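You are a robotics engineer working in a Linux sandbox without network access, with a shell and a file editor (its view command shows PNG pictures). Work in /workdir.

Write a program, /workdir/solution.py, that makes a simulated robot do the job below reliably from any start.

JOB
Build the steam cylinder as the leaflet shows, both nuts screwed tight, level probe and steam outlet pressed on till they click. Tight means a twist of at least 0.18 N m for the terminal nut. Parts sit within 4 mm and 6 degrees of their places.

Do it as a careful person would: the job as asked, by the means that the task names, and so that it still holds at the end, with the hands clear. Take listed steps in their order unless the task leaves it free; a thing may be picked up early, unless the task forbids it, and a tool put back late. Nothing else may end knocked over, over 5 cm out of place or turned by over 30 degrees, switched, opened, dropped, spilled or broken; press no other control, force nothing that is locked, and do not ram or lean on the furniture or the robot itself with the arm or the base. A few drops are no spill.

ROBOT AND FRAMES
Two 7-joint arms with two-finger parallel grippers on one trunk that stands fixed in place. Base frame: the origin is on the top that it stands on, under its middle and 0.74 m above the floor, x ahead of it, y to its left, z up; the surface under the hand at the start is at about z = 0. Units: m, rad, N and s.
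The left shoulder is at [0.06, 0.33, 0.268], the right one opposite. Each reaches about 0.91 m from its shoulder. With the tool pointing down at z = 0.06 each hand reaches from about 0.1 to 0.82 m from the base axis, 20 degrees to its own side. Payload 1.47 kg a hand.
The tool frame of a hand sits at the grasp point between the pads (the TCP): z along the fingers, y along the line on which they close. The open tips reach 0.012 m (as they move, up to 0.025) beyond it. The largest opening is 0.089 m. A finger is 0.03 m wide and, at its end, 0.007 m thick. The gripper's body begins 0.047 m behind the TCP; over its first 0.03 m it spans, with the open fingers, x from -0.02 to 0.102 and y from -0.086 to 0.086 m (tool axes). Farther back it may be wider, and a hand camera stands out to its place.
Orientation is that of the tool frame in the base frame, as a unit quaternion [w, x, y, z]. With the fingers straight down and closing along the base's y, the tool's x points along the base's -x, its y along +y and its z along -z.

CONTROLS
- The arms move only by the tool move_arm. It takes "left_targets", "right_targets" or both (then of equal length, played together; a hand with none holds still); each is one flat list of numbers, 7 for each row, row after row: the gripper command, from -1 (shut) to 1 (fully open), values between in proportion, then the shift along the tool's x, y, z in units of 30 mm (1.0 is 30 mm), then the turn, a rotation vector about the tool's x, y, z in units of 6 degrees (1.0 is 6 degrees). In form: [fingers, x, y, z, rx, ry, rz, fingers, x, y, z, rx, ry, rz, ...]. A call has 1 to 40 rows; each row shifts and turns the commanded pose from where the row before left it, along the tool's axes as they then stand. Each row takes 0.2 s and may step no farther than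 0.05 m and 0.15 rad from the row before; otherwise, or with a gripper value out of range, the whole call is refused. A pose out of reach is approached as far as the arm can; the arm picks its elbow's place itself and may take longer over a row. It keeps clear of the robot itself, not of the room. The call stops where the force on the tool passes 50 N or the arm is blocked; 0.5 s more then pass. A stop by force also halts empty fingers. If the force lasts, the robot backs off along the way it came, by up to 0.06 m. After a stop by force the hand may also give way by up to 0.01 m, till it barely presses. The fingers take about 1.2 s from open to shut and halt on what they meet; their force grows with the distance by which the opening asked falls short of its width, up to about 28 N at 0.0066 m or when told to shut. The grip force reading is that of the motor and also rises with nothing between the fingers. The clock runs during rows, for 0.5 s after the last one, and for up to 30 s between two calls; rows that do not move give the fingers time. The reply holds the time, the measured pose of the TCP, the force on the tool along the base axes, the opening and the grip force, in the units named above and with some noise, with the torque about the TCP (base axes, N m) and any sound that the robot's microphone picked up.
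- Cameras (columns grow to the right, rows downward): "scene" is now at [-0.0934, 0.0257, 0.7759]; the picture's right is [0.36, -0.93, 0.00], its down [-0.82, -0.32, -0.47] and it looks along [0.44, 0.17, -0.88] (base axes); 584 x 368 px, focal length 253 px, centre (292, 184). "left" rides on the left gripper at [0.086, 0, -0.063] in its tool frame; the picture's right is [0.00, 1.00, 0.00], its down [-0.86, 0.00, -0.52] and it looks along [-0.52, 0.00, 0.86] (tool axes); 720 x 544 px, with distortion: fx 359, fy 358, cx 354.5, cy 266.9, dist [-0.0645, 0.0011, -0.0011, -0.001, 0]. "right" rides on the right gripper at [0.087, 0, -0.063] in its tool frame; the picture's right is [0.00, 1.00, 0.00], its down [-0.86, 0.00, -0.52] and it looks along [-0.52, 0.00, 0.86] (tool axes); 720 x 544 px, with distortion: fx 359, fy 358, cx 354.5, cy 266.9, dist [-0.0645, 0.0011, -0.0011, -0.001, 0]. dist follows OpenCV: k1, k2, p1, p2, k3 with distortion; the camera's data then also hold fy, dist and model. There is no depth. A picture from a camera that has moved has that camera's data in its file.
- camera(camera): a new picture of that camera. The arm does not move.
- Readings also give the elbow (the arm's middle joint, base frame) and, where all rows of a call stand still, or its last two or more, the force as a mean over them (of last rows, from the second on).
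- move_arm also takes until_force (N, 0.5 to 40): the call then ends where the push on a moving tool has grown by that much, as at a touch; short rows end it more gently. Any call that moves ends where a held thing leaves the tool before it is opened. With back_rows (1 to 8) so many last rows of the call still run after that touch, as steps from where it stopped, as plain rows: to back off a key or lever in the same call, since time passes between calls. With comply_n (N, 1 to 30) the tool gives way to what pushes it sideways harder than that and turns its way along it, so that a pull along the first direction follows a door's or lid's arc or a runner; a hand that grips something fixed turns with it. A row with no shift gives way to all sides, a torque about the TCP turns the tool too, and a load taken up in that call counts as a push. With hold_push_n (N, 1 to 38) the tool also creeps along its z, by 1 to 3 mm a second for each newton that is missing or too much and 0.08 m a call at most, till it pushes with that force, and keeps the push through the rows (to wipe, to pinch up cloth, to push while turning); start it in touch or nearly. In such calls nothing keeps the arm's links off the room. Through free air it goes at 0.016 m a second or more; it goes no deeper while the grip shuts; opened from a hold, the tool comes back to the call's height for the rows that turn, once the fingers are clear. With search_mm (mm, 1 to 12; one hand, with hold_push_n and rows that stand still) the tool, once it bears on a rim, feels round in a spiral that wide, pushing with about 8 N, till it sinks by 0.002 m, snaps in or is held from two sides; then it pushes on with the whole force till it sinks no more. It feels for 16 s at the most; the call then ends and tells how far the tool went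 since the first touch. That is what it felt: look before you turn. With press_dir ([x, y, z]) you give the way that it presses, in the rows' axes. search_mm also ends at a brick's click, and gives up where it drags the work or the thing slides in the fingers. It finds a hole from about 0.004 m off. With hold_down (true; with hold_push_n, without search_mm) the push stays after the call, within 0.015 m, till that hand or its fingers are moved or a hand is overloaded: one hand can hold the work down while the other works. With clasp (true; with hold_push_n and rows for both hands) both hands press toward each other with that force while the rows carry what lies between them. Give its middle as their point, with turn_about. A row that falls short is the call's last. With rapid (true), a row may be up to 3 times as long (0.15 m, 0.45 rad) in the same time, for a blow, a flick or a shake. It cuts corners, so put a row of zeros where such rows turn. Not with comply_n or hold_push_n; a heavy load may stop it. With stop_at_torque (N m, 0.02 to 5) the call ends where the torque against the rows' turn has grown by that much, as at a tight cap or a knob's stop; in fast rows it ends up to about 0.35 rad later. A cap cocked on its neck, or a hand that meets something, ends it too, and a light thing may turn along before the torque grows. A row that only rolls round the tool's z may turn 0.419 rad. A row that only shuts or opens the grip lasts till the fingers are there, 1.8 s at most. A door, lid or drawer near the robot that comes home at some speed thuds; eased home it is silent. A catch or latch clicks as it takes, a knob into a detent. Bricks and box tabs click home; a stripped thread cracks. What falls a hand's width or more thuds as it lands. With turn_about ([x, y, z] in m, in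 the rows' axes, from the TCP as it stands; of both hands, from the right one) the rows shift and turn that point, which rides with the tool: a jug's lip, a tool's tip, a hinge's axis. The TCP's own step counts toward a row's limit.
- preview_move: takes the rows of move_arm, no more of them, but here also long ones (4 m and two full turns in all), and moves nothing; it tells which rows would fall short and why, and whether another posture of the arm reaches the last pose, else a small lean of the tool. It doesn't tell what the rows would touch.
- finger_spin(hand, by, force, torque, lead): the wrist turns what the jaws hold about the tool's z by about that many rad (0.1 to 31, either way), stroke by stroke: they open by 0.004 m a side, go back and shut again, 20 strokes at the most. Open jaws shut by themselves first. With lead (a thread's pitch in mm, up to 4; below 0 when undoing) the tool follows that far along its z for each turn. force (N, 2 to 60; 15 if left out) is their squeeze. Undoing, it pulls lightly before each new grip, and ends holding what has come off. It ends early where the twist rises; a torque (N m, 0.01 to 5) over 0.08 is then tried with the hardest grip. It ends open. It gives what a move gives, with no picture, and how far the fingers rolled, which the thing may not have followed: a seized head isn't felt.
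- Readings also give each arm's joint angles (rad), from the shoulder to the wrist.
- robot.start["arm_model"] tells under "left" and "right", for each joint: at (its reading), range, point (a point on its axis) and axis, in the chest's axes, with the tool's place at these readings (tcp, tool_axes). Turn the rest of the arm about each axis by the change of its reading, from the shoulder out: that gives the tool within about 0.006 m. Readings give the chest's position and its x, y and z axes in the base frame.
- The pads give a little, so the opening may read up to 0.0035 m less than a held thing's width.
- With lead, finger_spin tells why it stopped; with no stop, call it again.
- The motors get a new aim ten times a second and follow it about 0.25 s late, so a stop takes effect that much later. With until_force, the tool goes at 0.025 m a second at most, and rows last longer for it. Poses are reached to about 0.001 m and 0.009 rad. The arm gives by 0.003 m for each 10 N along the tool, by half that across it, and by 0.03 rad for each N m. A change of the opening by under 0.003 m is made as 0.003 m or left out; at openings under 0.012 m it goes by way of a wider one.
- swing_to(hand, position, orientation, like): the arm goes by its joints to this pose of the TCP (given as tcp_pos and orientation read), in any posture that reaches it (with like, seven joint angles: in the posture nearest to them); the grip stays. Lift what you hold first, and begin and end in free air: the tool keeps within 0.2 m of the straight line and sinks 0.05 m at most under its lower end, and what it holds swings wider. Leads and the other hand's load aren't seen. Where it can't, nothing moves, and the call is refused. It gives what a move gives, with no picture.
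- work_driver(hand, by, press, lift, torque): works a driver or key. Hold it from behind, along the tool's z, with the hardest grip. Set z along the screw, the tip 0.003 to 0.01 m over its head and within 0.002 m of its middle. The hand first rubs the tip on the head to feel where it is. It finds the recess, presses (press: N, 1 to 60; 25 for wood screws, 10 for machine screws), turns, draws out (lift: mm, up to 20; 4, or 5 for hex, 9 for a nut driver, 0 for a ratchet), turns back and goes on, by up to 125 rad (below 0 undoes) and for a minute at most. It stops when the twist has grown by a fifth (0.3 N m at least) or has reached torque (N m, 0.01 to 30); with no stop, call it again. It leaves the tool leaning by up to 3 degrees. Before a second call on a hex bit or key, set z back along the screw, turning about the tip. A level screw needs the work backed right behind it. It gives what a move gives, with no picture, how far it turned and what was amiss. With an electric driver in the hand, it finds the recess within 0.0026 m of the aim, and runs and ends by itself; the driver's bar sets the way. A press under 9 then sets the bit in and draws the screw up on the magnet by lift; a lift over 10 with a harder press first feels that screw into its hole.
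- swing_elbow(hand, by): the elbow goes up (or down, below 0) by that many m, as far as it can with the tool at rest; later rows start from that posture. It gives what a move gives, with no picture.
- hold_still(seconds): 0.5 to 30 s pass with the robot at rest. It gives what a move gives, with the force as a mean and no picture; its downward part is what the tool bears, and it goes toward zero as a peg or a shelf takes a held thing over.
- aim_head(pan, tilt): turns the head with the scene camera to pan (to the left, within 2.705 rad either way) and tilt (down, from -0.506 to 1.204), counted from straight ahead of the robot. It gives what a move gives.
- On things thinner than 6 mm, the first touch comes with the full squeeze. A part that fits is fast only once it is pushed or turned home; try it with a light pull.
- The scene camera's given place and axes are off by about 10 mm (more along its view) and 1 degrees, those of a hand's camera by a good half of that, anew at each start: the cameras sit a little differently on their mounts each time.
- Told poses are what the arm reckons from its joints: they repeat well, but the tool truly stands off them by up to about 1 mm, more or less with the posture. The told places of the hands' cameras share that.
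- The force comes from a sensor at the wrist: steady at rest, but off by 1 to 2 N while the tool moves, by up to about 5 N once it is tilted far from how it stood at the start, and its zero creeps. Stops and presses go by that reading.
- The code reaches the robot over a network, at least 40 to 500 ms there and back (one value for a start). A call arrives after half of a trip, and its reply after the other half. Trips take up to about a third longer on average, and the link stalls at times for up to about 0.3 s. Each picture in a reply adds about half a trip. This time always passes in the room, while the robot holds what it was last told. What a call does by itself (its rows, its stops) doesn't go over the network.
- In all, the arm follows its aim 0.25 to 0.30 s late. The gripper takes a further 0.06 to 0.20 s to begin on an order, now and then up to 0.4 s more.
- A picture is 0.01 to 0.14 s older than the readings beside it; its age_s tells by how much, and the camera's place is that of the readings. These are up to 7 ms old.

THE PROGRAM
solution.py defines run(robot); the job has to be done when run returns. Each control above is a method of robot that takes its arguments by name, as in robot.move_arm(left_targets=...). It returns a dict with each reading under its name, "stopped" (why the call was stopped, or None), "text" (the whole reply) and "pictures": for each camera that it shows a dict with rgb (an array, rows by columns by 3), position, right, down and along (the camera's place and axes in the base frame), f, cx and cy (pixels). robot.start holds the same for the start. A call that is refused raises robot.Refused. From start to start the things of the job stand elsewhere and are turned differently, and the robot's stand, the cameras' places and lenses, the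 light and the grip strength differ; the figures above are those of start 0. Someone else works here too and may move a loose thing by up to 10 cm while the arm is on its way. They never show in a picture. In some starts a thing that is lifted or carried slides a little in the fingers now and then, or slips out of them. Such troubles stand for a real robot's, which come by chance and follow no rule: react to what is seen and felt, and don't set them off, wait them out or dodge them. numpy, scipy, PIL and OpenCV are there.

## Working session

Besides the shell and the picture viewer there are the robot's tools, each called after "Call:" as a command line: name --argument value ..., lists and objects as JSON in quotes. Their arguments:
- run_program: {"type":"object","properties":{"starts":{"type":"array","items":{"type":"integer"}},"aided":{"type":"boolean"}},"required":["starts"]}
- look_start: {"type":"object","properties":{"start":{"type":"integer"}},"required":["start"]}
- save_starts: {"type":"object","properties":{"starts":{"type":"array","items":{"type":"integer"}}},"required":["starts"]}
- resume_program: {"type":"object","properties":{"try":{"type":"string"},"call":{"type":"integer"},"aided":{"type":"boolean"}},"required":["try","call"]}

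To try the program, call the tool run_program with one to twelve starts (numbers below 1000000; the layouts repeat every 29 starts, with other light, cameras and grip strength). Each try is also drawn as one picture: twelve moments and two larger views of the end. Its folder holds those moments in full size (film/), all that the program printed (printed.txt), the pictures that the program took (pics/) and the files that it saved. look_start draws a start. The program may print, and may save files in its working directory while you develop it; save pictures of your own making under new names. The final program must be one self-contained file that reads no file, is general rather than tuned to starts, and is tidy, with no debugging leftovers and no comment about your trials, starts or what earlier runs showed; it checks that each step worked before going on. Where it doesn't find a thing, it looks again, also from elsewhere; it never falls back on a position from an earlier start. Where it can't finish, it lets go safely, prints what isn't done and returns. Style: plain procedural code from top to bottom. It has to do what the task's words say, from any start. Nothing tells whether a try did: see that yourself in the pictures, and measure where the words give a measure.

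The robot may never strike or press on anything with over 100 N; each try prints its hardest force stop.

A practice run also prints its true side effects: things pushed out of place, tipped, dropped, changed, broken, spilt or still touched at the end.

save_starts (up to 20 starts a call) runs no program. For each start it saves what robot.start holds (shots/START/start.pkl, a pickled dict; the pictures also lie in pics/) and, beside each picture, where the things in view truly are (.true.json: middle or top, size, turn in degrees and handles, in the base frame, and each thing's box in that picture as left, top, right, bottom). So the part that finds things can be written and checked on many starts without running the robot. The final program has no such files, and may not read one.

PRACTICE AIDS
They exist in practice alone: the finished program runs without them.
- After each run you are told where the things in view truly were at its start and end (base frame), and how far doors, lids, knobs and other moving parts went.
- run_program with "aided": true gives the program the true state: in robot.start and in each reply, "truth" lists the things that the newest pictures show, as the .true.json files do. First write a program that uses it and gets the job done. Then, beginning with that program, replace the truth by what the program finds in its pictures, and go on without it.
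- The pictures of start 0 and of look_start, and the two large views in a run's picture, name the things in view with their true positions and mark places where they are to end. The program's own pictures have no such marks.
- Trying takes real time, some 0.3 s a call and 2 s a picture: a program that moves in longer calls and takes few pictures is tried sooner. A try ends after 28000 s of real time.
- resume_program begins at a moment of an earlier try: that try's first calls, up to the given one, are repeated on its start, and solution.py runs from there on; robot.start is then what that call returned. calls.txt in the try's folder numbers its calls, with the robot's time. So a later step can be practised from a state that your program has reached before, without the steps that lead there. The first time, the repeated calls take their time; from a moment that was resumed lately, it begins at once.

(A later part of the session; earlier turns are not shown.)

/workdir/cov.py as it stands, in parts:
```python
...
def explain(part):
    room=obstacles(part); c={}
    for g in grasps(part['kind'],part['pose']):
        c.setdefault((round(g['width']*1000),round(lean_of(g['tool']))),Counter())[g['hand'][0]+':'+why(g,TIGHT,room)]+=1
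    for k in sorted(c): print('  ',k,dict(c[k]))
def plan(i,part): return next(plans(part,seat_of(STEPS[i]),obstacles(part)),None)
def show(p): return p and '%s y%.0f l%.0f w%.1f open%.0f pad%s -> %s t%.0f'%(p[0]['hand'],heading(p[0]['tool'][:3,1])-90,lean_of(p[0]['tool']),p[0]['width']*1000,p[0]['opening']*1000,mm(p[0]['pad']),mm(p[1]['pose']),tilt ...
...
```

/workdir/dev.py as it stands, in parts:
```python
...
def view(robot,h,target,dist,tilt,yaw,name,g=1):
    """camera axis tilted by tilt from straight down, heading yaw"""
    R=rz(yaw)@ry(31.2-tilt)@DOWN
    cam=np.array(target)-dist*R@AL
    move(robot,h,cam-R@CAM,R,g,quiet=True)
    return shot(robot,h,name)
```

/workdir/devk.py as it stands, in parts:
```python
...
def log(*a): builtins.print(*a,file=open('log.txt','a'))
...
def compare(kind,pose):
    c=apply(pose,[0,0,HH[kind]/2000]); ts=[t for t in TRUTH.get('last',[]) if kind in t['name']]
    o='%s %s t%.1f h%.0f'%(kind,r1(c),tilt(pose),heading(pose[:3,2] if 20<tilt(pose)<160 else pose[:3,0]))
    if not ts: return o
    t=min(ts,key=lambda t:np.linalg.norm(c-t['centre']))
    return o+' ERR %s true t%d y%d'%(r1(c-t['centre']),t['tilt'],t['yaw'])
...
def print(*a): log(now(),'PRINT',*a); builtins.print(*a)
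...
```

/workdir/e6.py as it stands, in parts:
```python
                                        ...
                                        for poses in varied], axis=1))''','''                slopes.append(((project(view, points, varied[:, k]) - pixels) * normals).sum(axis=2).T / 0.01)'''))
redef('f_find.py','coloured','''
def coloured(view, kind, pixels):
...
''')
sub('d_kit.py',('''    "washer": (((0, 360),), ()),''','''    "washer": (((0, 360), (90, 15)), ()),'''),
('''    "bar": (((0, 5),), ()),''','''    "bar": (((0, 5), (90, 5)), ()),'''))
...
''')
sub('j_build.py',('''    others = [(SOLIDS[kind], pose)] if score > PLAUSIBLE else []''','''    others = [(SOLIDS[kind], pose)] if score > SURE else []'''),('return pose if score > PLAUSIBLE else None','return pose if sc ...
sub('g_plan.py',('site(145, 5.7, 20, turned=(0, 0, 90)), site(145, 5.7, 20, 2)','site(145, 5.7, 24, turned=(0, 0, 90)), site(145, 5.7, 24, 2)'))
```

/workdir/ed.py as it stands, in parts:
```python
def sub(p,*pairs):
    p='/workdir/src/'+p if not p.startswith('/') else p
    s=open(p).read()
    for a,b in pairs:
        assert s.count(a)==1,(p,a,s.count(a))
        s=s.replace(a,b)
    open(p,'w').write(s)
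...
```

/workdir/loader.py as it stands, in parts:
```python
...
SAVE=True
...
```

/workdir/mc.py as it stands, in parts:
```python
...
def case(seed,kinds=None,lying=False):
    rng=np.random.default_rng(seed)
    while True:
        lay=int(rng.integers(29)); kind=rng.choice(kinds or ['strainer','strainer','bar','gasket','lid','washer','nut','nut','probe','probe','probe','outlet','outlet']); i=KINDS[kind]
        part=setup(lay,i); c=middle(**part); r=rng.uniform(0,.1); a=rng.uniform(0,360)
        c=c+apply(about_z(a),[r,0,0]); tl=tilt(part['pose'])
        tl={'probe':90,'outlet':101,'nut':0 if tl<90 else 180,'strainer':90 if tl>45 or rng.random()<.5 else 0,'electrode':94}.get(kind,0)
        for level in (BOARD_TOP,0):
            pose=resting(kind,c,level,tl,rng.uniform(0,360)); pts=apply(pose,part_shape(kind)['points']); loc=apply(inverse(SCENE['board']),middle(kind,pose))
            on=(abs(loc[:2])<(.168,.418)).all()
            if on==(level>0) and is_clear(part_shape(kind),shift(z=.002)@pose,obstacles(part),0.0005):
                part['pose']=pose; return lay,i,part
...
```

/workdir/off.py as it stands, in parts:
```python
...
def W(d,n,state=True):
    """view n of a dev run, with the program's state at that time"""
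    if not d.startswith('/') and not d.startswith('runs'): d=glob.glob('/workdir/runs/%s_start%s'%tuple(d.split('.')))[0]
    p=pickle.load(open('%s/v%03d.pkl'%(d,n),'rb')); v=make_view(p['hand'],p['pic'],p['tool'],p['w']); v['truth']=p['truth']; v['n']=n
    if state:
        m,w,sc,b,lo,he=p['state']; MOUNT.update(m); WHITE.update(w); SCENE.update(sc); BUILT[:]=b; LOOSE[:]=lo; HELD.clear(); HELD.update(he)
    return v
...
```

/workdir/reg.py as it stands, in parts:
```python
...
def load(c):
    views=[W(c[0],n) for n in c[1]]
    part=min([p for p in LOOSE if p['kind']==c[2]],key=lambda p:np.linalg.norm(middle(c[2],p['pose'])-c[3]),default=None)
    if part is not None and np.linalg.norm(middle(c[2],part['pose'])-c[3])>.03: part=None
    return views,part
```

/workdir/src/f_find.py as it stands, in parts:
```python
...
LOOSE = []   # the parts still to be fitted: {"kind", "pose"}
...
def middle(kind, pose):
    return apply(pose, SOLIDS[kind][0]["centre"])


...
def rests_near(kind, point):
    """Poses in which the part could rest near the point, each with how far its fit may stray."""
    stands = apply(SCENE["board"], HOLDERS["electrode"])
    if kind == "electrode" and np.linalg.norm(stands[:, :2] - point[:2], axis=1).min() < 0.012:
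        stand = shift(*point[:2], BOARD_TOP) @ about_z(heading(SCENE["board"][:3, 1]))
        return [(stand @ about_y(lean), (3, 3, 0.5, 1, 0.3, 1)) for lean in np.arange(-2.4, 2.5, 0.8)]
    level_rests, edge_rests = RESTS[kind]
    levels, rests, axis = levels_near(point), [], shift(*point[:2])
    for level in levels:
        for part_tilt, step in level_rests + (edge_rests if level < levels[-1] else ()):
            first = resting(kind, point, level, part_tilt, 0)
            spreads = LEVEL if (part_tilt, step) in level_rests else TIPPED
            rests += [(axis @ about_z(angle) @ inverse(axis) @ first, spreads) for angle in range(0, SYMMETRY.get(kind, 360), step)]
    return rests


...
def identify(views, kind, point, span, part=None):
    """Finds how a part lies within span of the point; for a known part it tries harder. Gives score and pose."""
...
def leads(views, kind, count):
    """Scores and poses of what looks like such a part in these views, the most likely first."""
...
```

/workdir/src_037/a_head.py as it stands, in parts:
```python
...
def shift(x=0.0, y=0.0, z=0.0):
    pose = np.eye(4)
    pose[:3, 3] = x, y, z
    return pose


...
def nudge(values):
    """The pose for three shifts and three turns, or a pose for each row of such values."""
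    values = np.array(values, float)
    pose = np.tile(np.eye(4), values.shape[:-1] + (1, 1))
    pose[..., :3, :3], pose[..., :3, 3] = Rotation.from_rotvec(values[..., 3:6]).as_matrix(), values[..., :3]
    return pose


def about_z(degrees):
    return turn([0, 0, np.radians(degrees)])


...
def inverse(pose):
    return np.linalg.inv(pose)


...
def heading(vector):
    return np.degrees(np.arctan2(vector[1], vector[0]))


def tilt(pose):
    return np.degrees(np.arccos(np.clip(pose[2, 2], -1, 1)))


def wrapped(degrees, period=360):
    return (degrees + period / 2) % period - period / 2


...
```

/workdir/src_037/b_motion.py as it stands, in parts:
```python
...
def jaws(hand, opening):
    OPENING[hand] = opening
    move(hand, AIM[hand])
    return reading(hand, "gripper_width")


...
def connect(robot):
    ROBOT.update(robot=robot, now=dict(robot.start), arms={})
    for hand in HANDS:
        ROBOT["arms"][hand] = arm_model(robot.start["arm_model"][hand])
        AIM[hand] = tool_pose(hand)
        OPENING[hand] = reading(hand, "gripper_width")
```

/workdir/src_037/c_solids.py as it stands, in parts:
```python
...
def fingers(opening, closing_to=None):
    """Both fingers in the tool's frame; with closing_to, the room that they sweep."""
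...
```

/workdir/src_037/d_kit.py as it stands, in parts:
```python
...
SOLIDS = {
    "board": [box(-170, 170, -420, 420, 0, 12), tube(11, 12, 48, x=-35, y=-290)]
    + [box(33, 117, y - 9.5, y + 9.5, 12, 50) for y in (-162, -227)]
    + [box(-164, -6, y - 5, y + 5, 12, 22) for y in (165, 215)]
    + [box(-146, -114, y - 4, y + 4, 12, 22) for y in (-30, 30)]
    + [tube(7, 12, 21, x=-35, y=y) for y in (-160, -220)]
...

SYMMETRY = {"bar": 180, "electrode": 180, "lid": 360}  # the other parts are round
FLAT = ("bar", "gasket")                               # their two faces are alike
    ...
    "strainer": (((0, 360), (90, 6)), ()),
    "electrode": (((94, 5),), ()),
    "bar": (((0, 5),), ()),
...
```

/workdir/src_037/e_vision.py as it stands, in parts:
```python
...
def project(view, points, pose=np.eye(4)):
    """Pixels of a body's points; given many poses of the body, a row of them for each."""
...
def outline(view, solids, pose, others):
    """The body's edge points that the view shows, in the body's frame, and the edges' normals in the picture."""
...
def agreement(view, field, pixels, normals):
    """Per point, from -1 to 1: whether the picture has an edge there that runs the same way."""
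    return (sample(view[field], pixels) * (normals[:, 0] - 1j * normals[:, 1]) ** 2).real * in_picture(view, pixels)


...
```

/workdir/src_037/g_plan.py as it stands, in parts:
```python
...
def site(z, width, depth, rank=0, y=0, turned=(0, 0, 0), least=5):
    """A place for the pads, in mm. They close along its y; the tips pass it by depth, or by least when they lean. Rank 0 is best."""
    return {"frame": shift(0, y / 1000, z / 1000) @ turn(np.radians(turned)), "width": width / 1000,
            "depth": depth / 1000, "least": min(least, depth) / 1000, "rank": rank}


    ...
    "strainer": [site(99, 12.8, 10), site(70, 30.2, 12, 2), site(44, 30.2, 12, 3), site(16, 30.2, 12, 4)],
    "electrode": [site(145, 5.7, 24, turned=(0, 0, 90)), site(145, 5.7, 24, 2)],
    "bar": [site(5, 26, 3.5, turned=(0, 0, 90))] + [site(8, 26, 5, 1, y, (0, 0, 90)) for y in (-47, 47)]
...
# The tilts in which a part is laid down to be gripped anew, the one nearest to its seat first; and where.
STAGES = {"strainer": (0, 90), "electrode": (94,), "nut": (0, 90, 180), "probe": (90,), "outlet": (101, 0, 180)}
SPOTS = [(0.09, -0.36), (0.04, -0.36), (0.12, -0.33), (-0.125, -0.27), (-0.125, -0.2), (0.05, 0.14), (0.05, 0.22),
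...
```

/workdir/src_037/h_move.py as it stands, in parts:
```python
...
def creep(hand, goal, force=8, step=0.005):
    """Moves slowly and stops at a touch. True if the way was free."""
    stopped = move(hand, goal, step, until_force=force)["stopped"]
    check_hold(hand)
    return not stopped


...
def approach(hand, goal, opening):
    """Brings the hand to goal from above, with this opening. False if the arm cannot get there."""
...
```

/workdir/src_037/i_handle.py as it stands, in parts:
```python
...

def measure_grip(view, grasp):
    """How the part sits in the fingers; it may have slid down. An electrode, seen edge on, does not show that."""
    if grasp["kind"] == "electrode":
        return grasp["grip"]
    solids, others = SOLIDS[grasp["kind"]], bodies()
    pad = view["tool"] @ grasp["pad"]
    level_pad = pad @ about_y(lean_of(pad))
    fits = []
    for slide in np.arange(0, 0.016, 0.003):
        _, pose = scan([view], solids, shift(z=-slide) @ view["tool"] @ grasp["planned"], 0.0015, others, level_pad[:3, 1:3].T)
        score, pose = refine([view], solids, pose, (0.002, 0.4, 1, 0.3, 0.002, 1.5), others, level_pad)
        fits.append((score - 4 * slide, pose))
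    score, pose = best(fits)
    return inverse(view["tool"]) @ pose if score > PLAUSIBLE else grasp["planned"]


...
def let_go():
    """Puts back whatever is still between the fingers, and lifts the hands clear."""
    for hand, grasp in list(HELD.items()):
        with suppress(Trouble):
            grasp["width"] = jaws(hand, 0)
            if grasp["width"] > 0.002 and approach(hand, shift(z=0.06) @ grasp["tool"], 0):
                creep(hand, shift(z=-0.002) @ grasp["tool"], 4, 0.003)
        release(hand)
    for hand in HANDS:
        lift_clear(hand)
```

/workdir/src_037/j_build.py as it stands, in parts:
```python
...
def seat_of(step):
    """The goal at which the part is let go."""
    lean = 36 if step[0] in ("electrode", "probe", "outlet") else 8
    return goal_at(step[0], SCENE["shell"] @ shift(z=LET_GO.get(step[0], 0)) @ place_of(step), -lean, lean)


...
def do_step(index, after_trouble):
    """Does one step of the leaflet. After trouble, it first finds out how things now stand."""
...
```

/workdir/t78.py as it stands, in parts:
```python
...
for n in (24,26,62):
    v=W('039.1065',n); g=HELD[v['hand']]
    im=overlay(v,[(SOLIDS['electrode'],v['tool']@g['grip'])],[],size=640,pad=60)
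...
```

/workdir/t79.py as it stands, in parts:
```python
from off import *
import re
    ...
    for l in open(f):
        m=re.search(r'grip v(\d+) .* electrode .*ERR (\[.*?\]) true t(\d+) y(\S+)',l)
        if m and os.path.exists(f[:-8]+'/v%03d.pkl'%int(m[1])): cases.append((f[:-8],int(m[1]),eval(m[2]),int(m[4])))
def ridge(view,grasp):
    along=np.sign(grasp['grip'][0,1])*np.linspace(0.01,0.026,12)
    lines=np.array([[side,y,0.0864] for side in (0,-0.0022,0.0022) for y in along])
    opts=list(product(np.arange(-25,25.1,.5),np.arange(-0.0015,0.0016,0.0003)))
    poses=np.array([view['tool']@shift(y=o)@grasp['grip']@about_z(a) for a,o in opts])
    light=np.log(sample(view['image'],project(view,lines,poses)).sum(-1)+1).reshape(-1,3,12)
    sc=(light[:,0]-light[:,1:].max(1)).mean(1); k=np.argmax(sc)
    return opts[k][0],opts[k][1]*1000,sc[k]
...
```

View /workdir/o.png

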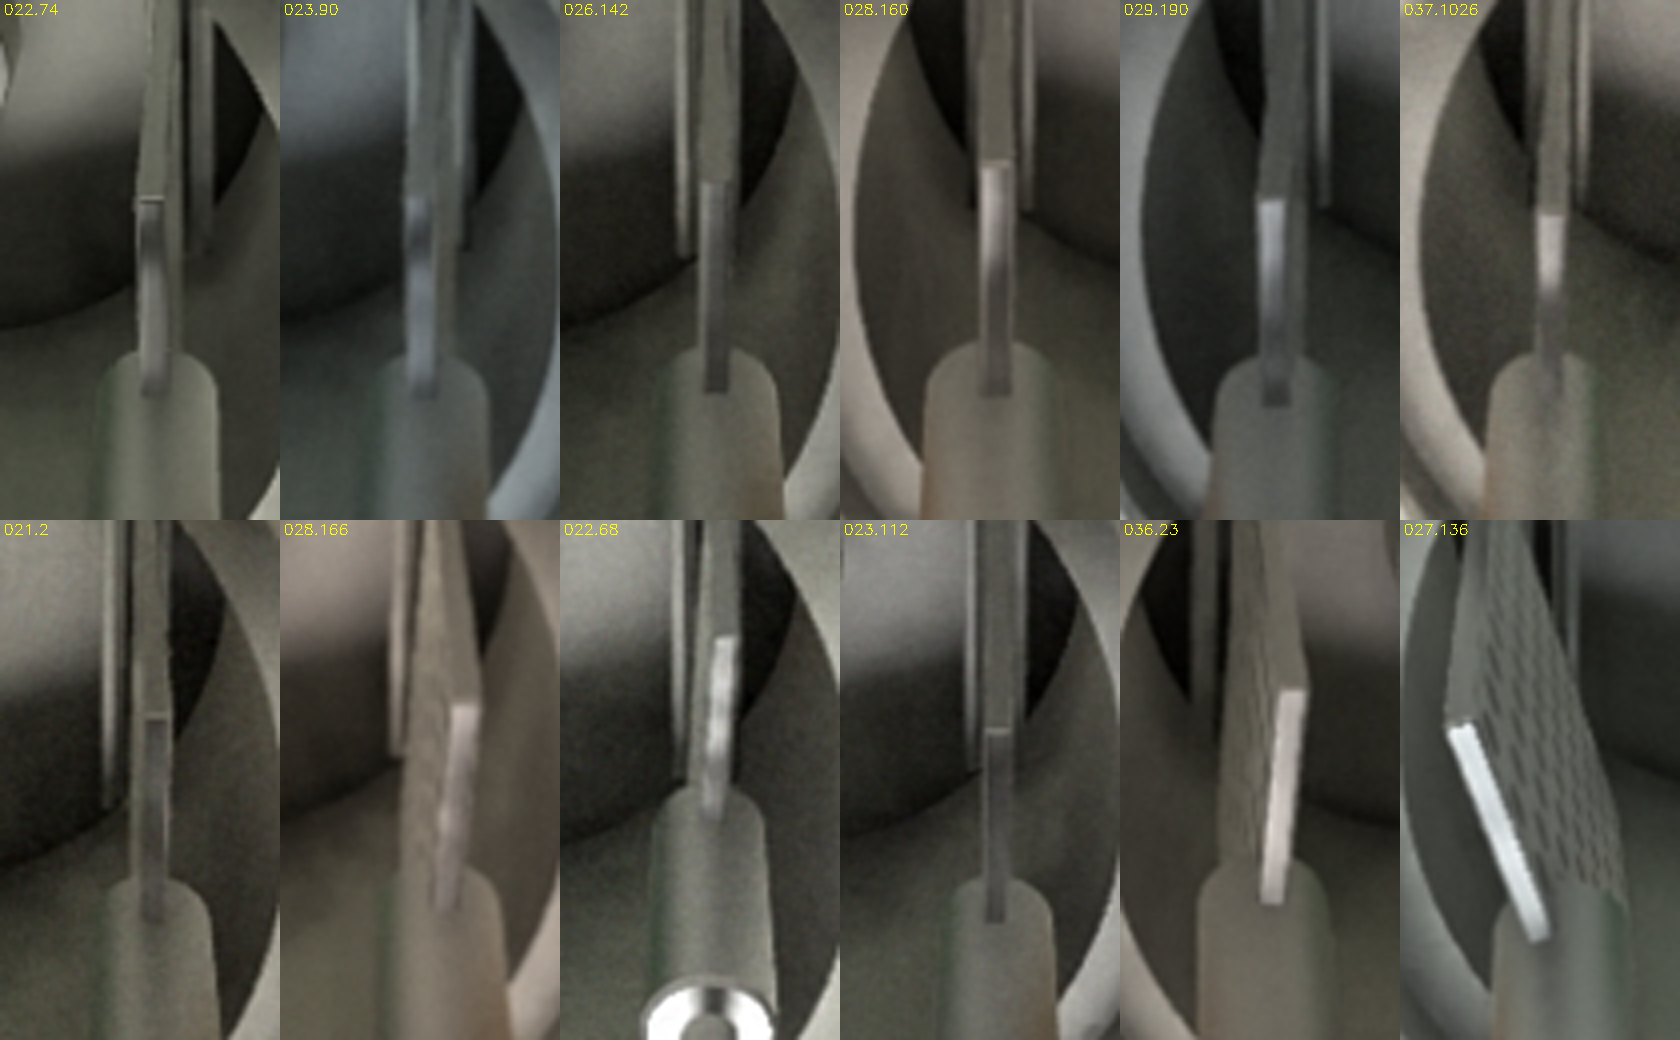

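```bash
cd /workdir && cat > t81.py <<'EOF'
exec(open('t79.py').read().split('def ridge')[0])
STRIP=[box(-1.1,1.1,-30,30,86.3,86.4)]
def edge(view,grasp,solids,field):
    pose=view['tool']@grasp['grip']
    points,_=outline(view,solids,pose,[(SOLIDS['electrode'][:2],pose)])
    res=[]
    for a in np.arange(-25,25.1,1):
        p=pose@about_z(a); pts,nor=outline(view,solids,p,[(SOLIDS['electrode'][:2],p)])
        offs=np.arange(-0.0015,0.0016,0.0003)
        ch=np.array([view['tool']@shift(y=o)@inverse(view['tool']) for o in offs])
        sc=agreement(view,field,project(view,pts,ch@p),nor).sum(1)/(len(pts)+5)
        res.append((sc.max(),a,offs[sc.argmax()]*1000))
    s,a,o=max(res); return a,o,s,max(r[0] for r in res if abs(r[1])<=1)
for name,solids,field in (('strip sharp',STRIP,'sharp'),('plate sharp',SOLIDS['electrode'][2:],'sharp')):
  E=[];print(name)
  for d,n,err,y in cases:
    v=W(d,n)
    if v['hand'] not in HELD: continue
    g=HELD[v['hand']]
    a,o,s,s0=edge(v,g,solids,field); pose=v['tool']@g['grip']@about_z(a)
    e=wrapped(heading(pose[:3,0])-y,180); E.append((e,s,o))
    if abs(e)>2.5 or abs(wrapped(y-90,180))>3: print('  ',d[5:],n,'true',y,'dz',err[2],'twist',a,'off %.1f score %.2f at0 %.2f err %.1f'%(o,s,s0,e))
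  E=np.array(E); print(len(E),E.mean(0),E.std(0),E.min(0),E.max(0))
EOF
python3 t81.py
```

```text
strip sharp
   021_start2 27 true -90 dz 1.7 twist -2.0 off -0.0 score 0.66 at0 0.65 err -3.2
   021_start9 22 true -94 dz 2.4 twist -3.0 off 0.9 score 0.78 at0 0.74 err 1.1
   022_start59 28 true -90 dz 0.8 twist 5.0 off -1.5 score 0.51 at0 0.50 err 5.0
   022_start59 34 true -90 dz 2.7 twist 8.0 off -1.5 score 0.56 at0 0.49 err 8.2
   022_start68 30 true -94 dz 24.9 twist 2.0 off -0.9 score 0.58 at0 0.57 err 6.0
   022_start68 32 true -89 dz 18.5 twist -2.0 off -0.6 score 0.54 at0 0.51 err -3.2
   023_start88 26 true -90 dz 0.3 twist -3.0 off 0.6 score 0.57 at0 0.57 err -3.0
   023_start91 24 true -90 dz 16.5 twist -4.0 off 1.5 score 0.60 at0 0.56 err -3.7
   026_start142 30 true -90 dz -0.1 twist -5.0 off -1.5 score 0.73 at0 0.69 err -4.7
   027_start136 57 true -73 dz -2.5 twist 20.0 off 1.5 score 0.76 at0 0.52 err 0.8
   027_start136 58 true -72 dz -3.3 twist 18.0 off -0.6 score 0.71 at0 0.48 err 0.7
   028_start166 24 true -95 dz 3.1 twist -4.0 off 0.6 score 0.84 at0 0.77 err 0.5
   037_start1040 30 true -86 dz 2.8 twist 5.0 off 0.6 score 0.79 at0 0.71 err 0.9
   039_start1065 24 true -98 dz 0.7 twist -9.0 off 0.3 score 0.77 at0 0.59 err -0.8
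   039_start1065 25 true -101 dz 1.0 twist -11.0 off 0.6 score 0.80 at0 0.51 err 0.2
   039_start1065 26 true -102 dz 0.6 twist -11.0 off 0.6 score 0.80 at0 0.50 err 1.2
206 [-0.15  0.72 -0.04] [1.34 0.09 0.81] [-4.66  0.44 -1.5 ] [8.23 0.85 1.5 ]
plate sharp
   021_start0 36 true -91 dz -1.1 twist 3.0 off -1.5 score 0.75 at0 0.72 err 3.7
   021_start2 27 true -90 dz 1.7 twist 6.0 off 0.6 score 0.76 at0 0.72 err 4.8
   021_start6 29 true -87 dz -1.1 twist -1.0 off 1.2 score 0.77 at0 0.77 err -3.3
   021_start9 22 true -94 dz 2.4 twist -2.0 off -0.6 score 0.75 at0 0.74 err 2.1
   022_start59 34 true -90 dz 2.7 twist 8.0 off -0.0 score 0.63 at0 0.60 err 8.2
   022_start62 30 true -90 dz 2.7 twist 3.0 off -0.3 score 0.60 at0 0.59 err 3.1
   022_start65 45 true -90 dz -2.4 twist -5.0 off -0.0 score 0.61 at0 0.60 err -5.1
   022_start68 30 true -94 dz 24.9 twist 0.0 off -0.9 score 0.79 at0 0.79 err 4.0
   022_start68 32 true -89 dz 18.5 twist -5.0 off 0.6 score 0.69 at0 0.62 err -6.2
   022_start68 44 true -90 dz 2.4 twist 4.0 off 0.6 score 0.82 at0 0.80 err 3.8
   022_start74 24 true -90 dz 2.2 twist -6.0 off 1.5 score 0.78 at0 0.73 err -6.1
   023_start103 24 true -90 dz -0.3 twist -5.0 off -0.6 score 0.66 at0 0.65 err -4.7
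   023_start103 30 true -90 dz 0.2 twist 5.0 off -0.9 score 0.67 at0 0.64 err 5.1
   023_start106 30 true -90 dz 0.5 twist 4.0 off -1.5 score 0.82 at0 0.79 err 4.0
   023_start114 24 true -90 dz -0.6 twist 3.0 off 0.3 score 0.72 at0 0.70 err 2.9
   023_start90 30 true -90 dz 0.4 twist -3.0 off 1.5 score 0.58 at0 0.56 err -2.8
   023_start91 24 true -90 dz 16.5 twist -4.0 off 1.5 score 0.82 at0 0.75 err -3.7
   023_start91 30 true -90 dz -0.0 twist -3.0 off -0.0 score 0.73 at0 0.71 err -3.0
   023_start94 34 true -91 dz 0.1 twist -4.0 off 1.2 score 0.81 at0 0.77 err -3.2
   023_start94 40 true -90 dz -0.9 twist 4.0 off -1.5 score 0.83 at0 0.78 err 4.1
   023_start99 30 true -90 dz -0.7 twist -7.0 off -0.3 score 0.61 at0 0.60 err -7.2
   026_start142 24 true -90 dz -0.3 twist 3.0 off -0.6 score 0.83 at0 0.80 err 3.5
   026_start144 28 true -90 dz -0.1 twist -4.0 off 1.5 score 0.71 at0 0.67 err -3.8
   026_start144 34 true -90 dz -0.8 twist 4.0 off -1.2 score 0.78 at0 0.68 err 4.2
   027_start129 52 true -90 dz -1.2 twist 6.0 off -0.9 score 0.66 at0 0.62 err 6.6
   027_start130 78 true -90 dz -0.1 twist 5.0 off -0.9 score 0.71 at0 0.69 err 4.8
   027_start134 121 true -90 dz -0.5 twist 3.0 off -0.9 score 0.77 at0 0.77 err 3.0
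   027_start136 56 true -90 dz -1.3 twist 3.0 off -0.9 score 0.79 at0 0.77 err 3.2
   027_start136 57 true -73 dz -2.5 twist 0.0 off 0.9 score 0.68 at0 0.68 err -19.2
   027_start136 58 true -72 dz -3.3 twist -2.0 off -0.0 score 0.65 at0 0.65 err -19.3
   028_start146 28 true -90 dz -0.2 twist -4.0 off 1.5 score 0.66 at0 0.65 err -4.0
   028_start146 34 true -91 dz 0.7 twist 3.0 off -1.2 score 0.74 at0 0.69 err 3.5
   028_start158 24 true -90 dz 0.1 twist 3.0 off -0.9 score 0.77 at0 0.76 err 3.0
   028_start158 30 true -90 dz -0.0 twist 3.0 off -0.0 score 0.54 at0 0.49 err 3.2
   028_start160 24 true -90 dz 1.0 twist -4.0 off 1.2 score 0.68 at0 0.64 err -4.1
   028_start163 39 true -90 dz 1.1 twist 4.0 off 0.3 score 0.71 at0 0.71 err 3.8
   028_start166 24 true -95 dz 3.1 twist 3.0 off -0.3 score 0.73 at0 0.73 err 7.5
   028_start166 30 true -93 dz 2.0 twist 1.0 off -0.6 score 0.76 at0 0.76 err 4.1
   028_start167 26 true -90 dz -0.0 twist -3.0 off 0.9 score 0.85 at0 0.79 err -3.0
   028_start167 32 true -90 dz 1.0 twist -3.0 off 1.2 score 0.73 at0 0.73 err -2.9
   028_start168 30 true -90 dz 0.3 twist 5.0 off -0.3 score 0.67 at0 0.65 err 4.9
   028_start169 37 true -90 dz -0.2 twist -5.0 off -0.9 score 0.81 at0 0.81 err -4.8
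   028_start169 43 true -90 dz 1.4 twist 6.0 off 0.6 score 0.68 at0 0.66 err 6.1
   029_start175 26 true -90 dz 0.8 twist 9.0 off -1.2 score 0.63 at0 0.50 err 9.1
   029_start175 32 true -90 dz 0.4 twist 6.0 off -1.5 score 0.72 at0 0.70 err 5.9
   029_start178 30 true -90 dz 0.4 twist 3.0 off -0.6 score 0.69 at0 0.66 err 3.0
   029_start181 38 true -91 dz 1.0 twist 7.0 off -0.3 score 0.76 at0 0.68 err 7.8
   029_start184 34 true -90 dz 0.2 twist 4.0 off -0.9 score 0.67 at0 0.62 err 4.2
   029_start190 24 true -90 dz 0.2 twist -9.0 off 0.3 score 0.66 at0 0.56 err -9.0
   029_start190 30 true -91 dz 0.7 twist -6.0 off -1.5 score 0.63 at0 0.61 err -5.1
   029_start193 26 true -90 dz 0.1 twist -3.0 off 1.5 score 0.77 at0 0.74 err -3.0
   029_start196 26 true -90 dz -0.7 twist -3.0 off 1.2 score 0.84 at0 0.78 err -3.1
   029_start196 32 true -90 dz -0.1 twist -3.0 off 0.9 score 0.78 at0 0.71 err -2.9
   031_start207 30 true -90 dz 0.9 twist 4.0 off -1.2 score 0.68 at0 0.64 err 4.3
   031_start213 26 true -90 dz -0.1 twist -8.0 off -0.6 score 0.70 at0 0.69 err -8.2
   031_start213 32 true -91 dz 0.5 twist 2.0 off 0.3 score 0.69 at0 0.67 err 3.0
   031_start214 51 true -90 dz 0.3 twist 5.0 off -1.5 score 0.67 at0 0.64 err 5.2
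   031_start215 26 true -90 dz 1.1 twist -3.0 off 1.5 score 0.72 at0 0.64 err -3.1
   031_start219 32 true -90 dz 0.1 twist 3.0 off 0.3 score 0.67 at0 0.65 err 2.8
   031_start230 30 true -90 dz 0.5 twist 3.0 off 0.3 score 0.62 at0 0.61 err 3.3
   031_start231 32 true -90 dz 0.5 twist 3.0 off -1.2 score 0.87 at0 0.86 err 3.0
   032_start0 32 true -91 dz 0.4 twist 2.0 off -1.5 score 0.77 at0 0.75 err 2.5
   032_start30 28 true -90 dz 0.2 twist -3.0 off 1.5 score 0.80 at0 0.73 err -2.9
   032_start33 30 true -87 dz 1.0 twist -6.0 off -0.0 score 0.71 at0 0.70 err -9.5
   032_start44 26 true -90 dz 0.7 twist 4.0 off -0.3 score 0.58 at0 0.51 err 4.0
   036_start14 28 true -92 dz 0.7 twist 2.0 off -1.5 score 0.77 at0 0.75 err 4.2
   036_start14 34 true -91 dz 0.9 twist 2.0 off -1.5 score 0.80 at0 0.79 err 2.8
   036_start21 30 true -90 dz 0.6 twist -3.0 off 1.2 score 0.78 at0 0.74 err -3.3
   036_start23 35 true -93 dz 2.0 twist 9.0 off 1.5 score 0.70 at0 0.66 err 12.1
   036_start23 41 true -90 dz 0.4 twist 4.0 off -1.5 score 0.84 at0 0.82 err 3.9
   036_start24 30 true -90 dz 0.4 twist 3.0 off -0.0 score 0.67 at0 0.64 err 3.0
   036_start9 43 true -90 dz 0.6 twist -3.0 off -0.3 score 0.68 at0 0.66 err -2.7
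   037_start1018 24 true -90 dz 0.1 twist -7.0 off -0.0 score 0.70 at0 0.63 err -6.9
   037_start1018 30 true -90 dz 0.3 twist 3.0 off -0.6 score 0.69 at0 0.69 err 3.0
   037_start1019 30 true -90 dz 0.2 twist -3.0 off 1.2 score 0.77 at0 0.75 err -3.3
   037_start1026 28 true -90 dz 0.2 twist -3.0 off -0.9 score 0.73 at0 0.71 err -3.1
   037_start1027 26 true -90 dz 0.8 twist -5.0 off -0.9 score 0.76 at0 0.75 err -4.8
   037_start1027 32 true -90 dz 0.4 twist 6.0 off -0.6 score 0.62 at0 0.58 err 6.2
   037_start1031 26 true -90 dz 0.6 twist -5.0 off 0.9 score 0.64 at0 0.58 err -4.9
   037_start1034 26 true -90 dz 0.3 twist 3.0 off -0.6 score 0.83 at0 0.81 err 3.1
   037_start1034 32 true -91 dz 15.0 twist 2.0 off -1.5 score 0.81 at0 0.79 err 2.8
   037_start1040 30 true -86 dz 2.8 twist 5.0 off 0.6 score 0.65 at0 0.61 err 0.9
   037_start1042 26 true -90 dz 0.8 twist -3.0 off -1.5 score 0.82 at0 0.80 err -3.0
   037_start1042 32 true -89 dz -0.0 twist 4.0 off -1.2 score 0.57 at0 0.49 err 2.9
   039_start1058 30 true -90 dz 0.0 twist 7.0 off -0.0 score 0.71 at0 0.69 err 7.1
   039_start1058 36 true -91 dz 0.1 twist 3.0 off -1.5 score 0.75 at0 0.75 err 3.8
   039_start1065 24 true -98 dz 0.7 twist 3.0 off 0.6 score 0.69 at0 0.68 err 11.2
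   039_start1065 25 true -101 dz 1.0 twist 6.0 off 0.3 score 0.62 at0 0.61 err 17.2
   039_start1065 26 true -102 dz 0.6 twist 9.0 off 1.5 score 0.64 at0 0.63 err 21.2
   039_start1067 24 true -87 dz 3.5 twist 0.0 off 1.2 score 0.80 at0 0.80 err -3.0
206 [ 0.39  0.74 -0.15] [4.24 0.07 0.99] [-19.33   0.53  -1.5 ] [21.23  0.87  1.5 ]
```

```bash
cd /workdir && cat > e.tmp.py <<'EOF'
from ed import sub
sub('d_kit.py',('"electrode": (((94, 5),), ()),','"electrode": (((86, 5),), ()),'),
('''SYMMETRY = {''','''PLATE_TOP = box(-1.1, 1.1, -30, 30, 86.3, 86.4)  # the upper edge of an electrode's plate

SYMMETRY = {'''))
sub('g_plan.py',('"electrode": (94,)','"electrode": (86,)'))
sub('f_find.py',('''            rests += [(axis @ about_z(angle) @ inverse(axis) @ first, spreads) for angle in range(0, SYMMETRY.get(kind, 360), step)]
''','''            angles = range(0, 360 if part_tilt else SYMMETRY.get(kind, 360), step)
            rests += [(axis @ about_z(angle) @ inverse(axis) @ first, spreads) for angle in angles]
'''))
sub('i_handle.py',('''def measure_grip(view, grasp):
    """How the part sits in the fingers; it may have slid down. An electrode, seen edge on, does not show that."""
    if grasp["kind"] == "electrode":
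        return grasp["grip"]
''','''def measure_twist(view, grip):
    """By how many degrees an electrode has turned about its stud in the fingers."""
    asides = nudge(np.outer(np.linspace(-0.0015, 0.0015, 11), np.r_[view["tool"][:3, 1], 0, 0, 0]))

    def match(angle):
        pose = view["tool"] @ grip @ about_z(angle)
        points, normals = outline(view, [PLATE_TOP], pose, [(SOLIDS["electrode"][:2], pose)])
        return agreement(view, "sharp", project(view, points, asides @ pose), normals).sum(axis=1).max() / (len(points) + 5)

    return max(range(-25, 26), key=lambda angle: match(angle) - 0.01 * abs(angle))


def measure_grip(view, grasp):
    """How the part sits in the fingers; it may have slid down. An electrode, seen edge on, shows only its twist."""
    if grasp["kind"] == "electrode":
        return grasp["grip"] @ about_z(measure_twist(view, grasp["grip"]))
'''),
('''            grasp["width"] = jaws(hand, 0)
            if grasp["width"] > 0.002 and approach(hand, shift(z=0.06) @ grasp["tool"], 0):
                creep(hand, shift(z=-0.002) @ grasp["tool"], 4, 0.003)
''','''            grasp["width"], tool = jaws(hand, 0), grasp["tool"] @ grasp["planned"] @ inverse(grasp["grip"])
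            if grasp["width"] > 0.002 and approach(hand, shift(z=0.06) @ tool, 0):
                creep(hand, shift(z=-0.002) @ tool, 4, 0.003)
'''))
EOF
python3 e.tmp.py; cat > t82.py <<'EOF'
from cov import *
exec(open('t79.py').read().split('def ridge')[0].replace('from off import *',''))
E=[]
for d,n,err,y in cases:
    v=W(d,n)
    if v['hand'] not in HELD: continue
    g=HELD[v['hand']]; a=measure_twist(v,g['grip']); e=wrapped(heading((v['tool']@g['grip']@about_z(a))[:3,0])-y,180); E.append(e)
    if abs(e)>2.5: print(d,n,y,a,round(e,1))
print(len(E),np.std(E))
for ns in ((29,30,31,32),(67,68,69,70)):
    vs=[W('039.1065',n) for n in ns]; t=time.time()
    for s,p in islice(leads(vs,'electrode',2),4): print(ns,'%.2f'%s,compare('electrode',p,vs[0]['truth']+vs[2]['truth']),'%.0f'%(time.time()-t))
    ly=[p for s,p in leads(vs,'electrode',2) if tilt(p)>45][0]
vs=[W('039.1065',n) for n in (71,72)]
part={'kind':'electrode','pose':ly}; s,p=identify(vs,'electrode',middle(**part),.014,part); print(s,compare('electrode',p,vs[0]['truth']))
W('039.1065',74); part['pose']=p; LOOSE.append(part); t=time.time(); print(show(plan(2,part)),time.time()-t); explain(part)
EOF
python3 t82.py
```

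```text
runs/022_start68 30 -94 2 6.0
runs/022_start68 32 -89 -2 -3.2
runs/023_start91 24 -90 -4 -3.7
runs/031_start210 60 -93 0 2.7
206 0.9678284312309021
(29, 30, 31, 32) 0.38 ('electrode e[-0.7, -1.4, 0.6] tilt 2/1 dyaw 0.1', np.False_) 0
(29, 30, 31, 32) 0.45 ('electrode e[-0.8, -2.8, -0.1] tilt 86/86 dyaw -90.0', np.True_) 14
(67, 68, 69, 70) 0.46 ('electrode e[-0.5, -2.6, -0.2] tilt 86/86 dyaw -89.9', np.True_) 13
0.5719047304326105 ('electrode e[-1.5, -2.4, -0.1] tilt 86/86 dyaw -89.6', np.True_)
None 0.12509584426879883
   (6, -68) {'r:surr': 1, 'r:self': 1, 'l:self': 1, 'l:surr': 1}
   (6, -45) {'r:surr': 1, 'r:OK': 1, 'l:OK': 1, 'l:surr': 1}
   (6, -30) {'r:surr': 2, 'r:OK': 2, 'l:OK': 2, 'l:surr': 2}
   (6, -15) {'r:surr': 4, 'l:surr': 4}
   (6, 0) {'r:OK': 6, 'r:surr': 6, 'l:surr': 6, 'l:OK': 6}
   (6, 15) {'r:OK': 2, 'r:surr': 2, 'l:surr': 2, 'l:OK': 2}
   (6, 25) {'r:OK': 2, 'r:surr': 2, 'l:surr': 2, 'l:OK': 2}
   (6, 33) {'r:OK': 1, 'r:surr': 1, 'l:surr': 1, 'l:OK': 1}
```

```bash
cd /workdir && cat > e.tmp.py <<'EOF'
from ed import sub
sub('j_build.py',('''    lean = 36 if step[0] in ("electrode", "probe", "outlet") else 8
''','''    lean = {"electrode": 42, "probe": 36, "outlet": 36}.get(step[0], 8)
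'''))
EOF
python3 e.tmp.py; cat > t83.py <<'EOF'
from mc import *
for seed in range(40):
    lay,i,part=case(seed,['electrode']); t=time.time(); p=plan(i,part)
    m=middle(**part); print(seed,'lay',lay,'rel',((m-SCENE['shell'][:3,3])[:2]*1000).round(),'h%.0f'%heading(part['pose'][:3,2]),show(p) or 'NONE','%.0fs'%(time.time()-t),flush=True)
EOF
sed -i "s/'electrode':94/'electrode':86/" mc.py; sed -i "s/r=rng.uniform(0,.1);/r=rng.uniform(0,.17 if kind=='electrode' else .1);/" mc.py; python3 t83.py; sed -n '/^vs=\[W/,$p' t82.py > /dev/null
```

```text
0 lay 17 rel [220. -98.] h124 NONE 0s
1 lay 14 rel [ 237. -202.] h100 left y-260 l-45 w5.7 open20 pad[-8.   0.  17.8] -> [355. 130.  24.] t0 0s
2 lay 3 rel [  31. -113.] h2 left y2 l-45 w5.7 open20 pad[-8.   0.  17.8] -> [355. 230.  24.] t0 0s
3 lay 27 rel [ 116. -196.] h170 NONE 0s
4 lay 21 rel [ 161. -175.] h-141 NONE 0s
5 lay 9 rel [ 144. -290.] h-170 left y-170 l-45 w5.7 open20 pad[-8.   0.  17.8] -> [355. 230.  24.] t0 0s
6 lay 12 rel [  35. -119.] h-5 left y-185 l0 w5.7 open20 pad[-8.   0.  14.8] -> [ 406.  -219.    13.2] t86 0s
7 lay 27 rel [ 100. -313.] h108 right y-252 l15 w5.7 open20 pad[ 0.   0.  18.5] -> [ 406.  -219.    13.2] t86 0s
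8 lay 9 rel [  23. -109.] h172 NONE 0s
9 lay 4 rel [ 210. -182.] h95 left y-265 l0 w5.7 open20 pad[ 0.   0.  14.8] -> [ 406.  -169.    13.2] t86 0s
10 lay 18 rel [ 128. -203.] h160 NONE 0s
11 lay 2 rel [ 168. -184.] h-108 right y-108 l15 w5.7 open20 pad[ 0.   0.  18.5] -> [ 406.  -219.    13.2] t86 0s
12 lay 17 rel [135. -13.] h126 NONE 0s
13 lay 25 rel [ 129. -297.] h28 right y-152 l0 w5.7 open20 pad[ 0.   0.  14.8] -> [ 406.  -219.    13.2] t86 0s
14 lay 26 rel [  65. -272.] h-177 left y-177 l-45 w5.7 open20 pad[-8.   0.  17.8] -> [355. 230.  24.] t0 0s
15 lay 2 rel [  90. -326.] h130 right y-230 l15 w5.7 open20 pad[ 0.   0.  18.5] -> [ 406.  -219.    13.2] t86 0s
16 lay 10 rel [ 152. -159.] h-74 right y-74 l-68 w5.7 open20 pad[-8.   0.  15.9] -> [355. 130.  24.] t0 0s
17 lay 23 rel [  15. -257.] h100 right y-80 l0 w5.7 open20 pad[-8.   0.  14.8] -> [ 406.  -219.    13.2] t86 0s
18 lay 0 rel [ 224. -220.] h-125 right y-125 l0 w5.7 open20 pad[ 0.   0.  19.7] -> [ 406.  -219.    13.2] t86 0s
19 lay 23 rel [ 125. -109.] h180 left y-180 l15 w5.7 open20 pad[ 0.   0.  18.5] -> [ 406.  -219.    13.2] t86 0s
20 lay 25 rel [ 132. -108.] h147 left y-213 l25 w5.7 open20 pad[ 4.  0. 19.] -> [ 406.  -219.    13.2] t86 0s
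21 lay 21 rel [117.   1.] h-108 NONE 0s
22 lay 10 rel [ 150. -286.] h-160 left y-160 l-45 w5.7 open20 pad[-8.   0.  17.8] -> [355. 130.  24.] t0 0s
23 lay 8 rel [ 209. -216.] h91 left y-269 l-45 w5.7 open20 pad[-8.   0.  17.8] -> [355. 230.  24.] t0 0s
24 lay 24 rel [ 135. -141.] h-96 NONE 0s
25 lay 4 rel [ 114. -326.] h81 right y-99 l0 w5.7 open20 pad[ 8.   0.  14.8] -> [ 406.  -169.    13.2] t86 0s
26 lay 22 rel [ -87. -182.] h93 left y-267 l0 w5.7 open20 pad[ 0.   0.  14.8] -> [ 406.  -219.    13.2] t86 0s
27 lay 13 rel [ 147. -276.] h-136 left y-136 l-45 w5.7 open20 pad[-8.   0.  17.8] -> [355. 230.  24.] t0 0s
28 lay 19 rel [  90. -312.] h18 right y-162 l0 w5.7 open20 pad[ 0.   0.  14.8] -> [ 406.  -219.    13.2] t86 0s
29 lay 14 rel [  71. -123.] h-155 NONE 0s
30 lay 3 rel [ 136. -122.] h-78 left y-258 l0 w5.7 open20 pad[-8.   0.  14.8] -> [ 406.  -219.    13.2] t86 0s
31 lay 13 rel [ 158. -290.] h150 right y-30 l-45 w5.7 open20 pad[-8.   0.  17.8] -> [ 406.  -219.    13.2] t86 0s
32 lay 11 rel [ 224. -240.] h-132 NONE 0s
33 lay 5 rel [  10. -279.] h120 right y-60 l15 w5.7 open20 pad[ 8.   0.  16.4] -> [ 406.  -269.    13.2] t86 0s
34 lay 13 rel [ 234. -145.] h142 left y-218 l0 w5.7 open20 pad[ 0.   0.  19.7] -> [ 406.  -219.    13.2] t86 0s
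35 lay 25 rel [  84. -116.] h-180 NONE 0s
36 lay 0 rel [114. -78.] h-100 left y-100 l0 w5.7 open20 pad[ 0.   0.  14.8] -> [ 406.  -219.    13.2] t86 0s
37 lay 7 rel [  94. -330.] h119 right y-241 l0 w5.7 open20 pad[ 0.   0.  14.8] -> [ 406.  -219.    13.2] t86 0s
38 lay 2 rel [ 89. -94.] h-172 NONE 0s
39 lay 28 rel [135. -93.] h-151 left y-151 l0 w5.7 open20 pad[ 0.   0.  14.8] -> [ 406.  -219.    13.2] t86 0s
```

```bash
cd /workdir && cat > e.tmp.py <<'EOF'
from ed import sub
sub('g_plan.py',('''site(145, 5.7, 24, 2)],''','''site(145, 5.7, 24, 2), site(104, 13.3, 6, 4),
                  site(60, 60, 3, 5, least=2)],'''))
EOF
python3 e.tmp.py; python3 t83.py | awk '{print $(NF-9),$(NF-8),$(NF-7)}' | sort | uniq -c | sort -rn | head -3;  python3 t83.py | grep -c NONE;  python3 t83.py | grep -v "w5.7"
cat > devres.py <<'EOF'
# practice only: goes on from a saved step of an earlier try
def run(robot):
    connect(robot)
    m,w,sc,b,lo,aim,op=pickle.load(open(STATEFILE,'rb')); MOUNT.update(m); WHITE.update(w); SCENE.update(sc); BUILT[:]=b; LOOSE[:]=lo
    done,setbacks=int(STATEFILE[-6:-4]),1
    try:
        while done<LAST and setbacks<4:
            try: do_step(done,setbacks>0); done,setbacks=done+1,0
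            except Trouble as t: setbacks+=1; print('Setback:',t)
        let_go()
    except Exception: log(traceback.format_exc())
    print('done',done)
EOF
cat > mkres.sh <<'EOF'
# mkres.sh 039_start1065 02 4
sed "s#'/workdir/devk.py'#'/workdir/devk.py','/workdir/devres.py'#; s#SAVE=True#SAVE=True; STATEFILE='/workdir/runs/$1/state$2.pkl'; LAST=$3#" loader.py > solution.py
EOF
bash mkres.sh 039_start1065 02 4; cat solution.py; sed -n '296,312p' runs/039_start1065/calls.txt | cut -c1-120; grep -n "#30[0-9] " runs/039_start1065/calls.log | cut -c1-100
```

```text
     17 0. 0. 18.9]
      8 open20 pad[-8. 0.
      5 0. 0. 17.8]
6
0 lay 17 rel [220. -98.] h124 NONE 0s
3 lay 27 rel [ 116. -196.] h170 right y-190 l0 w60.0 open74 pad[ 0.   0.  17.8] -> [ 406.  -219.    13.2] t86 0s
4 lay 21 rel [ 161. -175.] h-141 right y-141 l0 w13.3 open27 pad[ 0.   0.  18.9] -> [ 406.  -219.    13.2] t86 0s
7 lay 27 rel [ 100. -313.] h108 right y-252 l0 w13.3 open27 pad[ 0.   0.  18.9] -> [ 406.  -219.    13.2] t86 0s
8 lay 9 rel [  23. -109.] h172 NONE 1s
9 lay 4 rel [ 210. -182.] h95 left y-265 l0 w13.3 open27 pad[ 0.   0.  18.9] -> [ 406.  -169.    13.2] t86 0s
10 lay 18 rel [ 128. -203.] h160 right y-200 l0 w60.0 open74 pad[ 0.   0.  17.8] -> [ 406.  -219.    13.2] t86 0s
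11 lay 2 rel [ 168. -184.] h-108 right y-108 l0 w13.3 open27 pad[ 0.   0.  18.9] -> [ 406.  -219.    13.2] t86 0s
12 lay 17 rel [135. -13.] h126 NONE 0s
13 lay 25 rel [ 129. -297.] h28 right y-152 l0 w13.3 open27 pad[ 0.   0.  18.9] -> [ 406.  -219.    13.2] t86 0s
15 lay 2 rel [  90. -326.] h130 right y-230 l0 w13.3 open27 pad[ 0.   0.  18.9] -> [ 406.  -219.    13.2] t86 0s
18 lay 0 rel [ 224. -220.] h-125 right y-125 l0 w13.3 open27 pad[ 0.   0.  18.9] -> [ 406.  -219.    13.2] t86 0s
19 lay 23 rel [ 125. -109.] h180 left y-180 l0 w13.3 open27 pad[ 0.   0.  18.9] -> [ 406.  -219.    13.2] t86 0s
20 lay 25 rel [ 132. -108.] h147 left y-213 l0 w13.3 open27 pad[ 0.   0.  18.9] -> [ 406.  -219.    13.2] t86 0s
21 lay 21 rel [117.   1.] h-108 NONE 1s
24 lay 24 rel [ 135. -141.] h-96 left y84 l0 w60.0 open74 pad[ 0.   0.  17.8] -> [ 406.  -219.    13.2] t86 0s
25 lay 4 rel [ 114. -326.] h81 right y-99 l0 w13.3 open27 pad[ 0.   0.  18.9] -> [ 406.  -169.    13.2] t86 0s
26 lay 22 rel [ -87. -182.] h93 right y-87 l0 w13.3 open27 pad[ 0.   0.  18.9] -> [ 406.  -219.    13.2] t86 0s
28 lay 19 rel [  90. -312.] h18 right y-162 l0 w13.3 open27 pad[ 0.   0.  18.9] -> [ 406.  -219.    13.2] t86 0s
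29 lay 14 rel [  71. -123.] h-155 NONE 0s
30 lay 3 rel [ 136. -122.] h-78 left y-258 l0 w13.3 open27 pad[ 0.   0.  18.9] -> [ 406.  -219.    13.2] t86 0s
31 lay 13 rel [ 158. -290.] h150 right y-210 l0 w13.3 open27 pad[ 0.   0.  18.9] -> [ 406.  -219.    13.2] t86 0s
32 lay 11 rel [ 224. -240.] h-132 NONE 0s
33 lay 5 rel [  10. -279.] h120 right y-240 l0 w60.0 open74 pad[ 0.   0.  17.8] -> [ 406.  -269.    13.2] t86 0s
34 lay 13 rel [ 234. -145.] h142 left y-218 l0 w13.3 open27 pad[ 0.   0.  18.9] -> [ 406.  -219.    13.2] t86 0s
35 lay 25 rel [  84. -116.] h-180 left y-180 l15 w13.3 open27 pad[ 8.   0.  19.6] -> [ 406.  -219.    13.2] t86 0s
37 lay 7 rel [  94. -330.] h119 right y-241 l0 w13.3 open27 pad[ 0.   0.  18.9] -> [ 406.  -219.    13.2] t86 0s
38 lay 2 rel [ 89. -94.] h-172 left y-172 l0 w60.0 open74 pad[ 0.   0.  17.8] -> [ 406.  -219.    13.2] t86 0s
39 lay 28 rel [135. -93.] h-151 left y-151 l0 w13.3 open27 pad[ 0.   0.  18.9] -> [ 406.  -219.    13.2] t86 0s
import glob
SAVE=True; STATEFILE='/workdir/runs/039_start1065/state02.pkl'; LAST=4
for f in sorted(glob.glob('/workdir/src/*.py'))+['/workdir/devk.py','/workdir/devres.py']: exec(compile(open(f).read(),f,'exec'))
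296 510.8 s move_arm
297 511.0 s camera
298 511.7 s preview_move
299 515.0 s move_arm
300 515.4 s camera
301 518.4 s preview_move
302 520.2 s move_arm
303 523.3 s swing_to
304 525.3 s swing_to
305 525.7 s camera
306 527.4 s swing_to
307 527.7 s camera
308 531.1 s swing_to
309 535.2 s swing_to
310 535.5 s camera
311 538.0 s swing_to
312 538.3 s camera
300: 673.8   80 #300 move_ l  p [355.0, 228.2, 309.6] y-180 l0 q [18, -33, 1, 133, 1, 80, 18] F [-0.
301: 675.8   80 #301 move_ l  p [355.1, 228.3, 309.3] y-180 l0 q [18, -33, 1, 133, 1, 80, 18] F [-0.
302: 675.8   80 #302 camera left
303: 680.1   80 #303 move_ l  p [355.4, 228.4, 309.5] y90 l0 q [39, -34, -15, 133, -8, 80, -62] F [-
304: 680.1   80 #304 camera left
305: 682.9   81 #305 swing l  p [355.6, 127.9, 310.0] y-225 l0 q [33, -23, 1, 126, 0, 77, -11] F [-0
306: 682.9   81 #306 camera left
307: 687.1   81 #307 move_ l  p [355.3, 128.4, 309.9] y-135 l0 q [17, -24, 14, 126, 6, 78, 74] F [-0
308: 687.1   81 #308 camera left
309: 693.8   81 #309 swing l  p [359.6, 260.1, 310.5] y-0 l-20 q [13, -17, -2, 119, 3, 97, -169] F [
```

```bash
cd /workdir && grep -E " (67[5-9]|68[0-3])\.[0-9] s" runs/039_start1065/calls.txt; grep -E " (23[5-9])\.[0-9] s" runs/039_start1065/calls.txt; grep -E " (18[3-6])\.[0-9] s" runs/039_start1065/calls.txt
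```

```text
390 675.8 s move_arm
391 676.1 s camera
392 676.7 s preview_move
393 680.1 s move_arm
394 680.4 s camera
395 682.9 s swing_to
396 683.1 s camera
397 683.7 s preview_move
142 236.9 s move_arm
143 237.2 s preview_move
144 237.5 s camera
112 184.5 s move_arm
113 184.7 s camera
```

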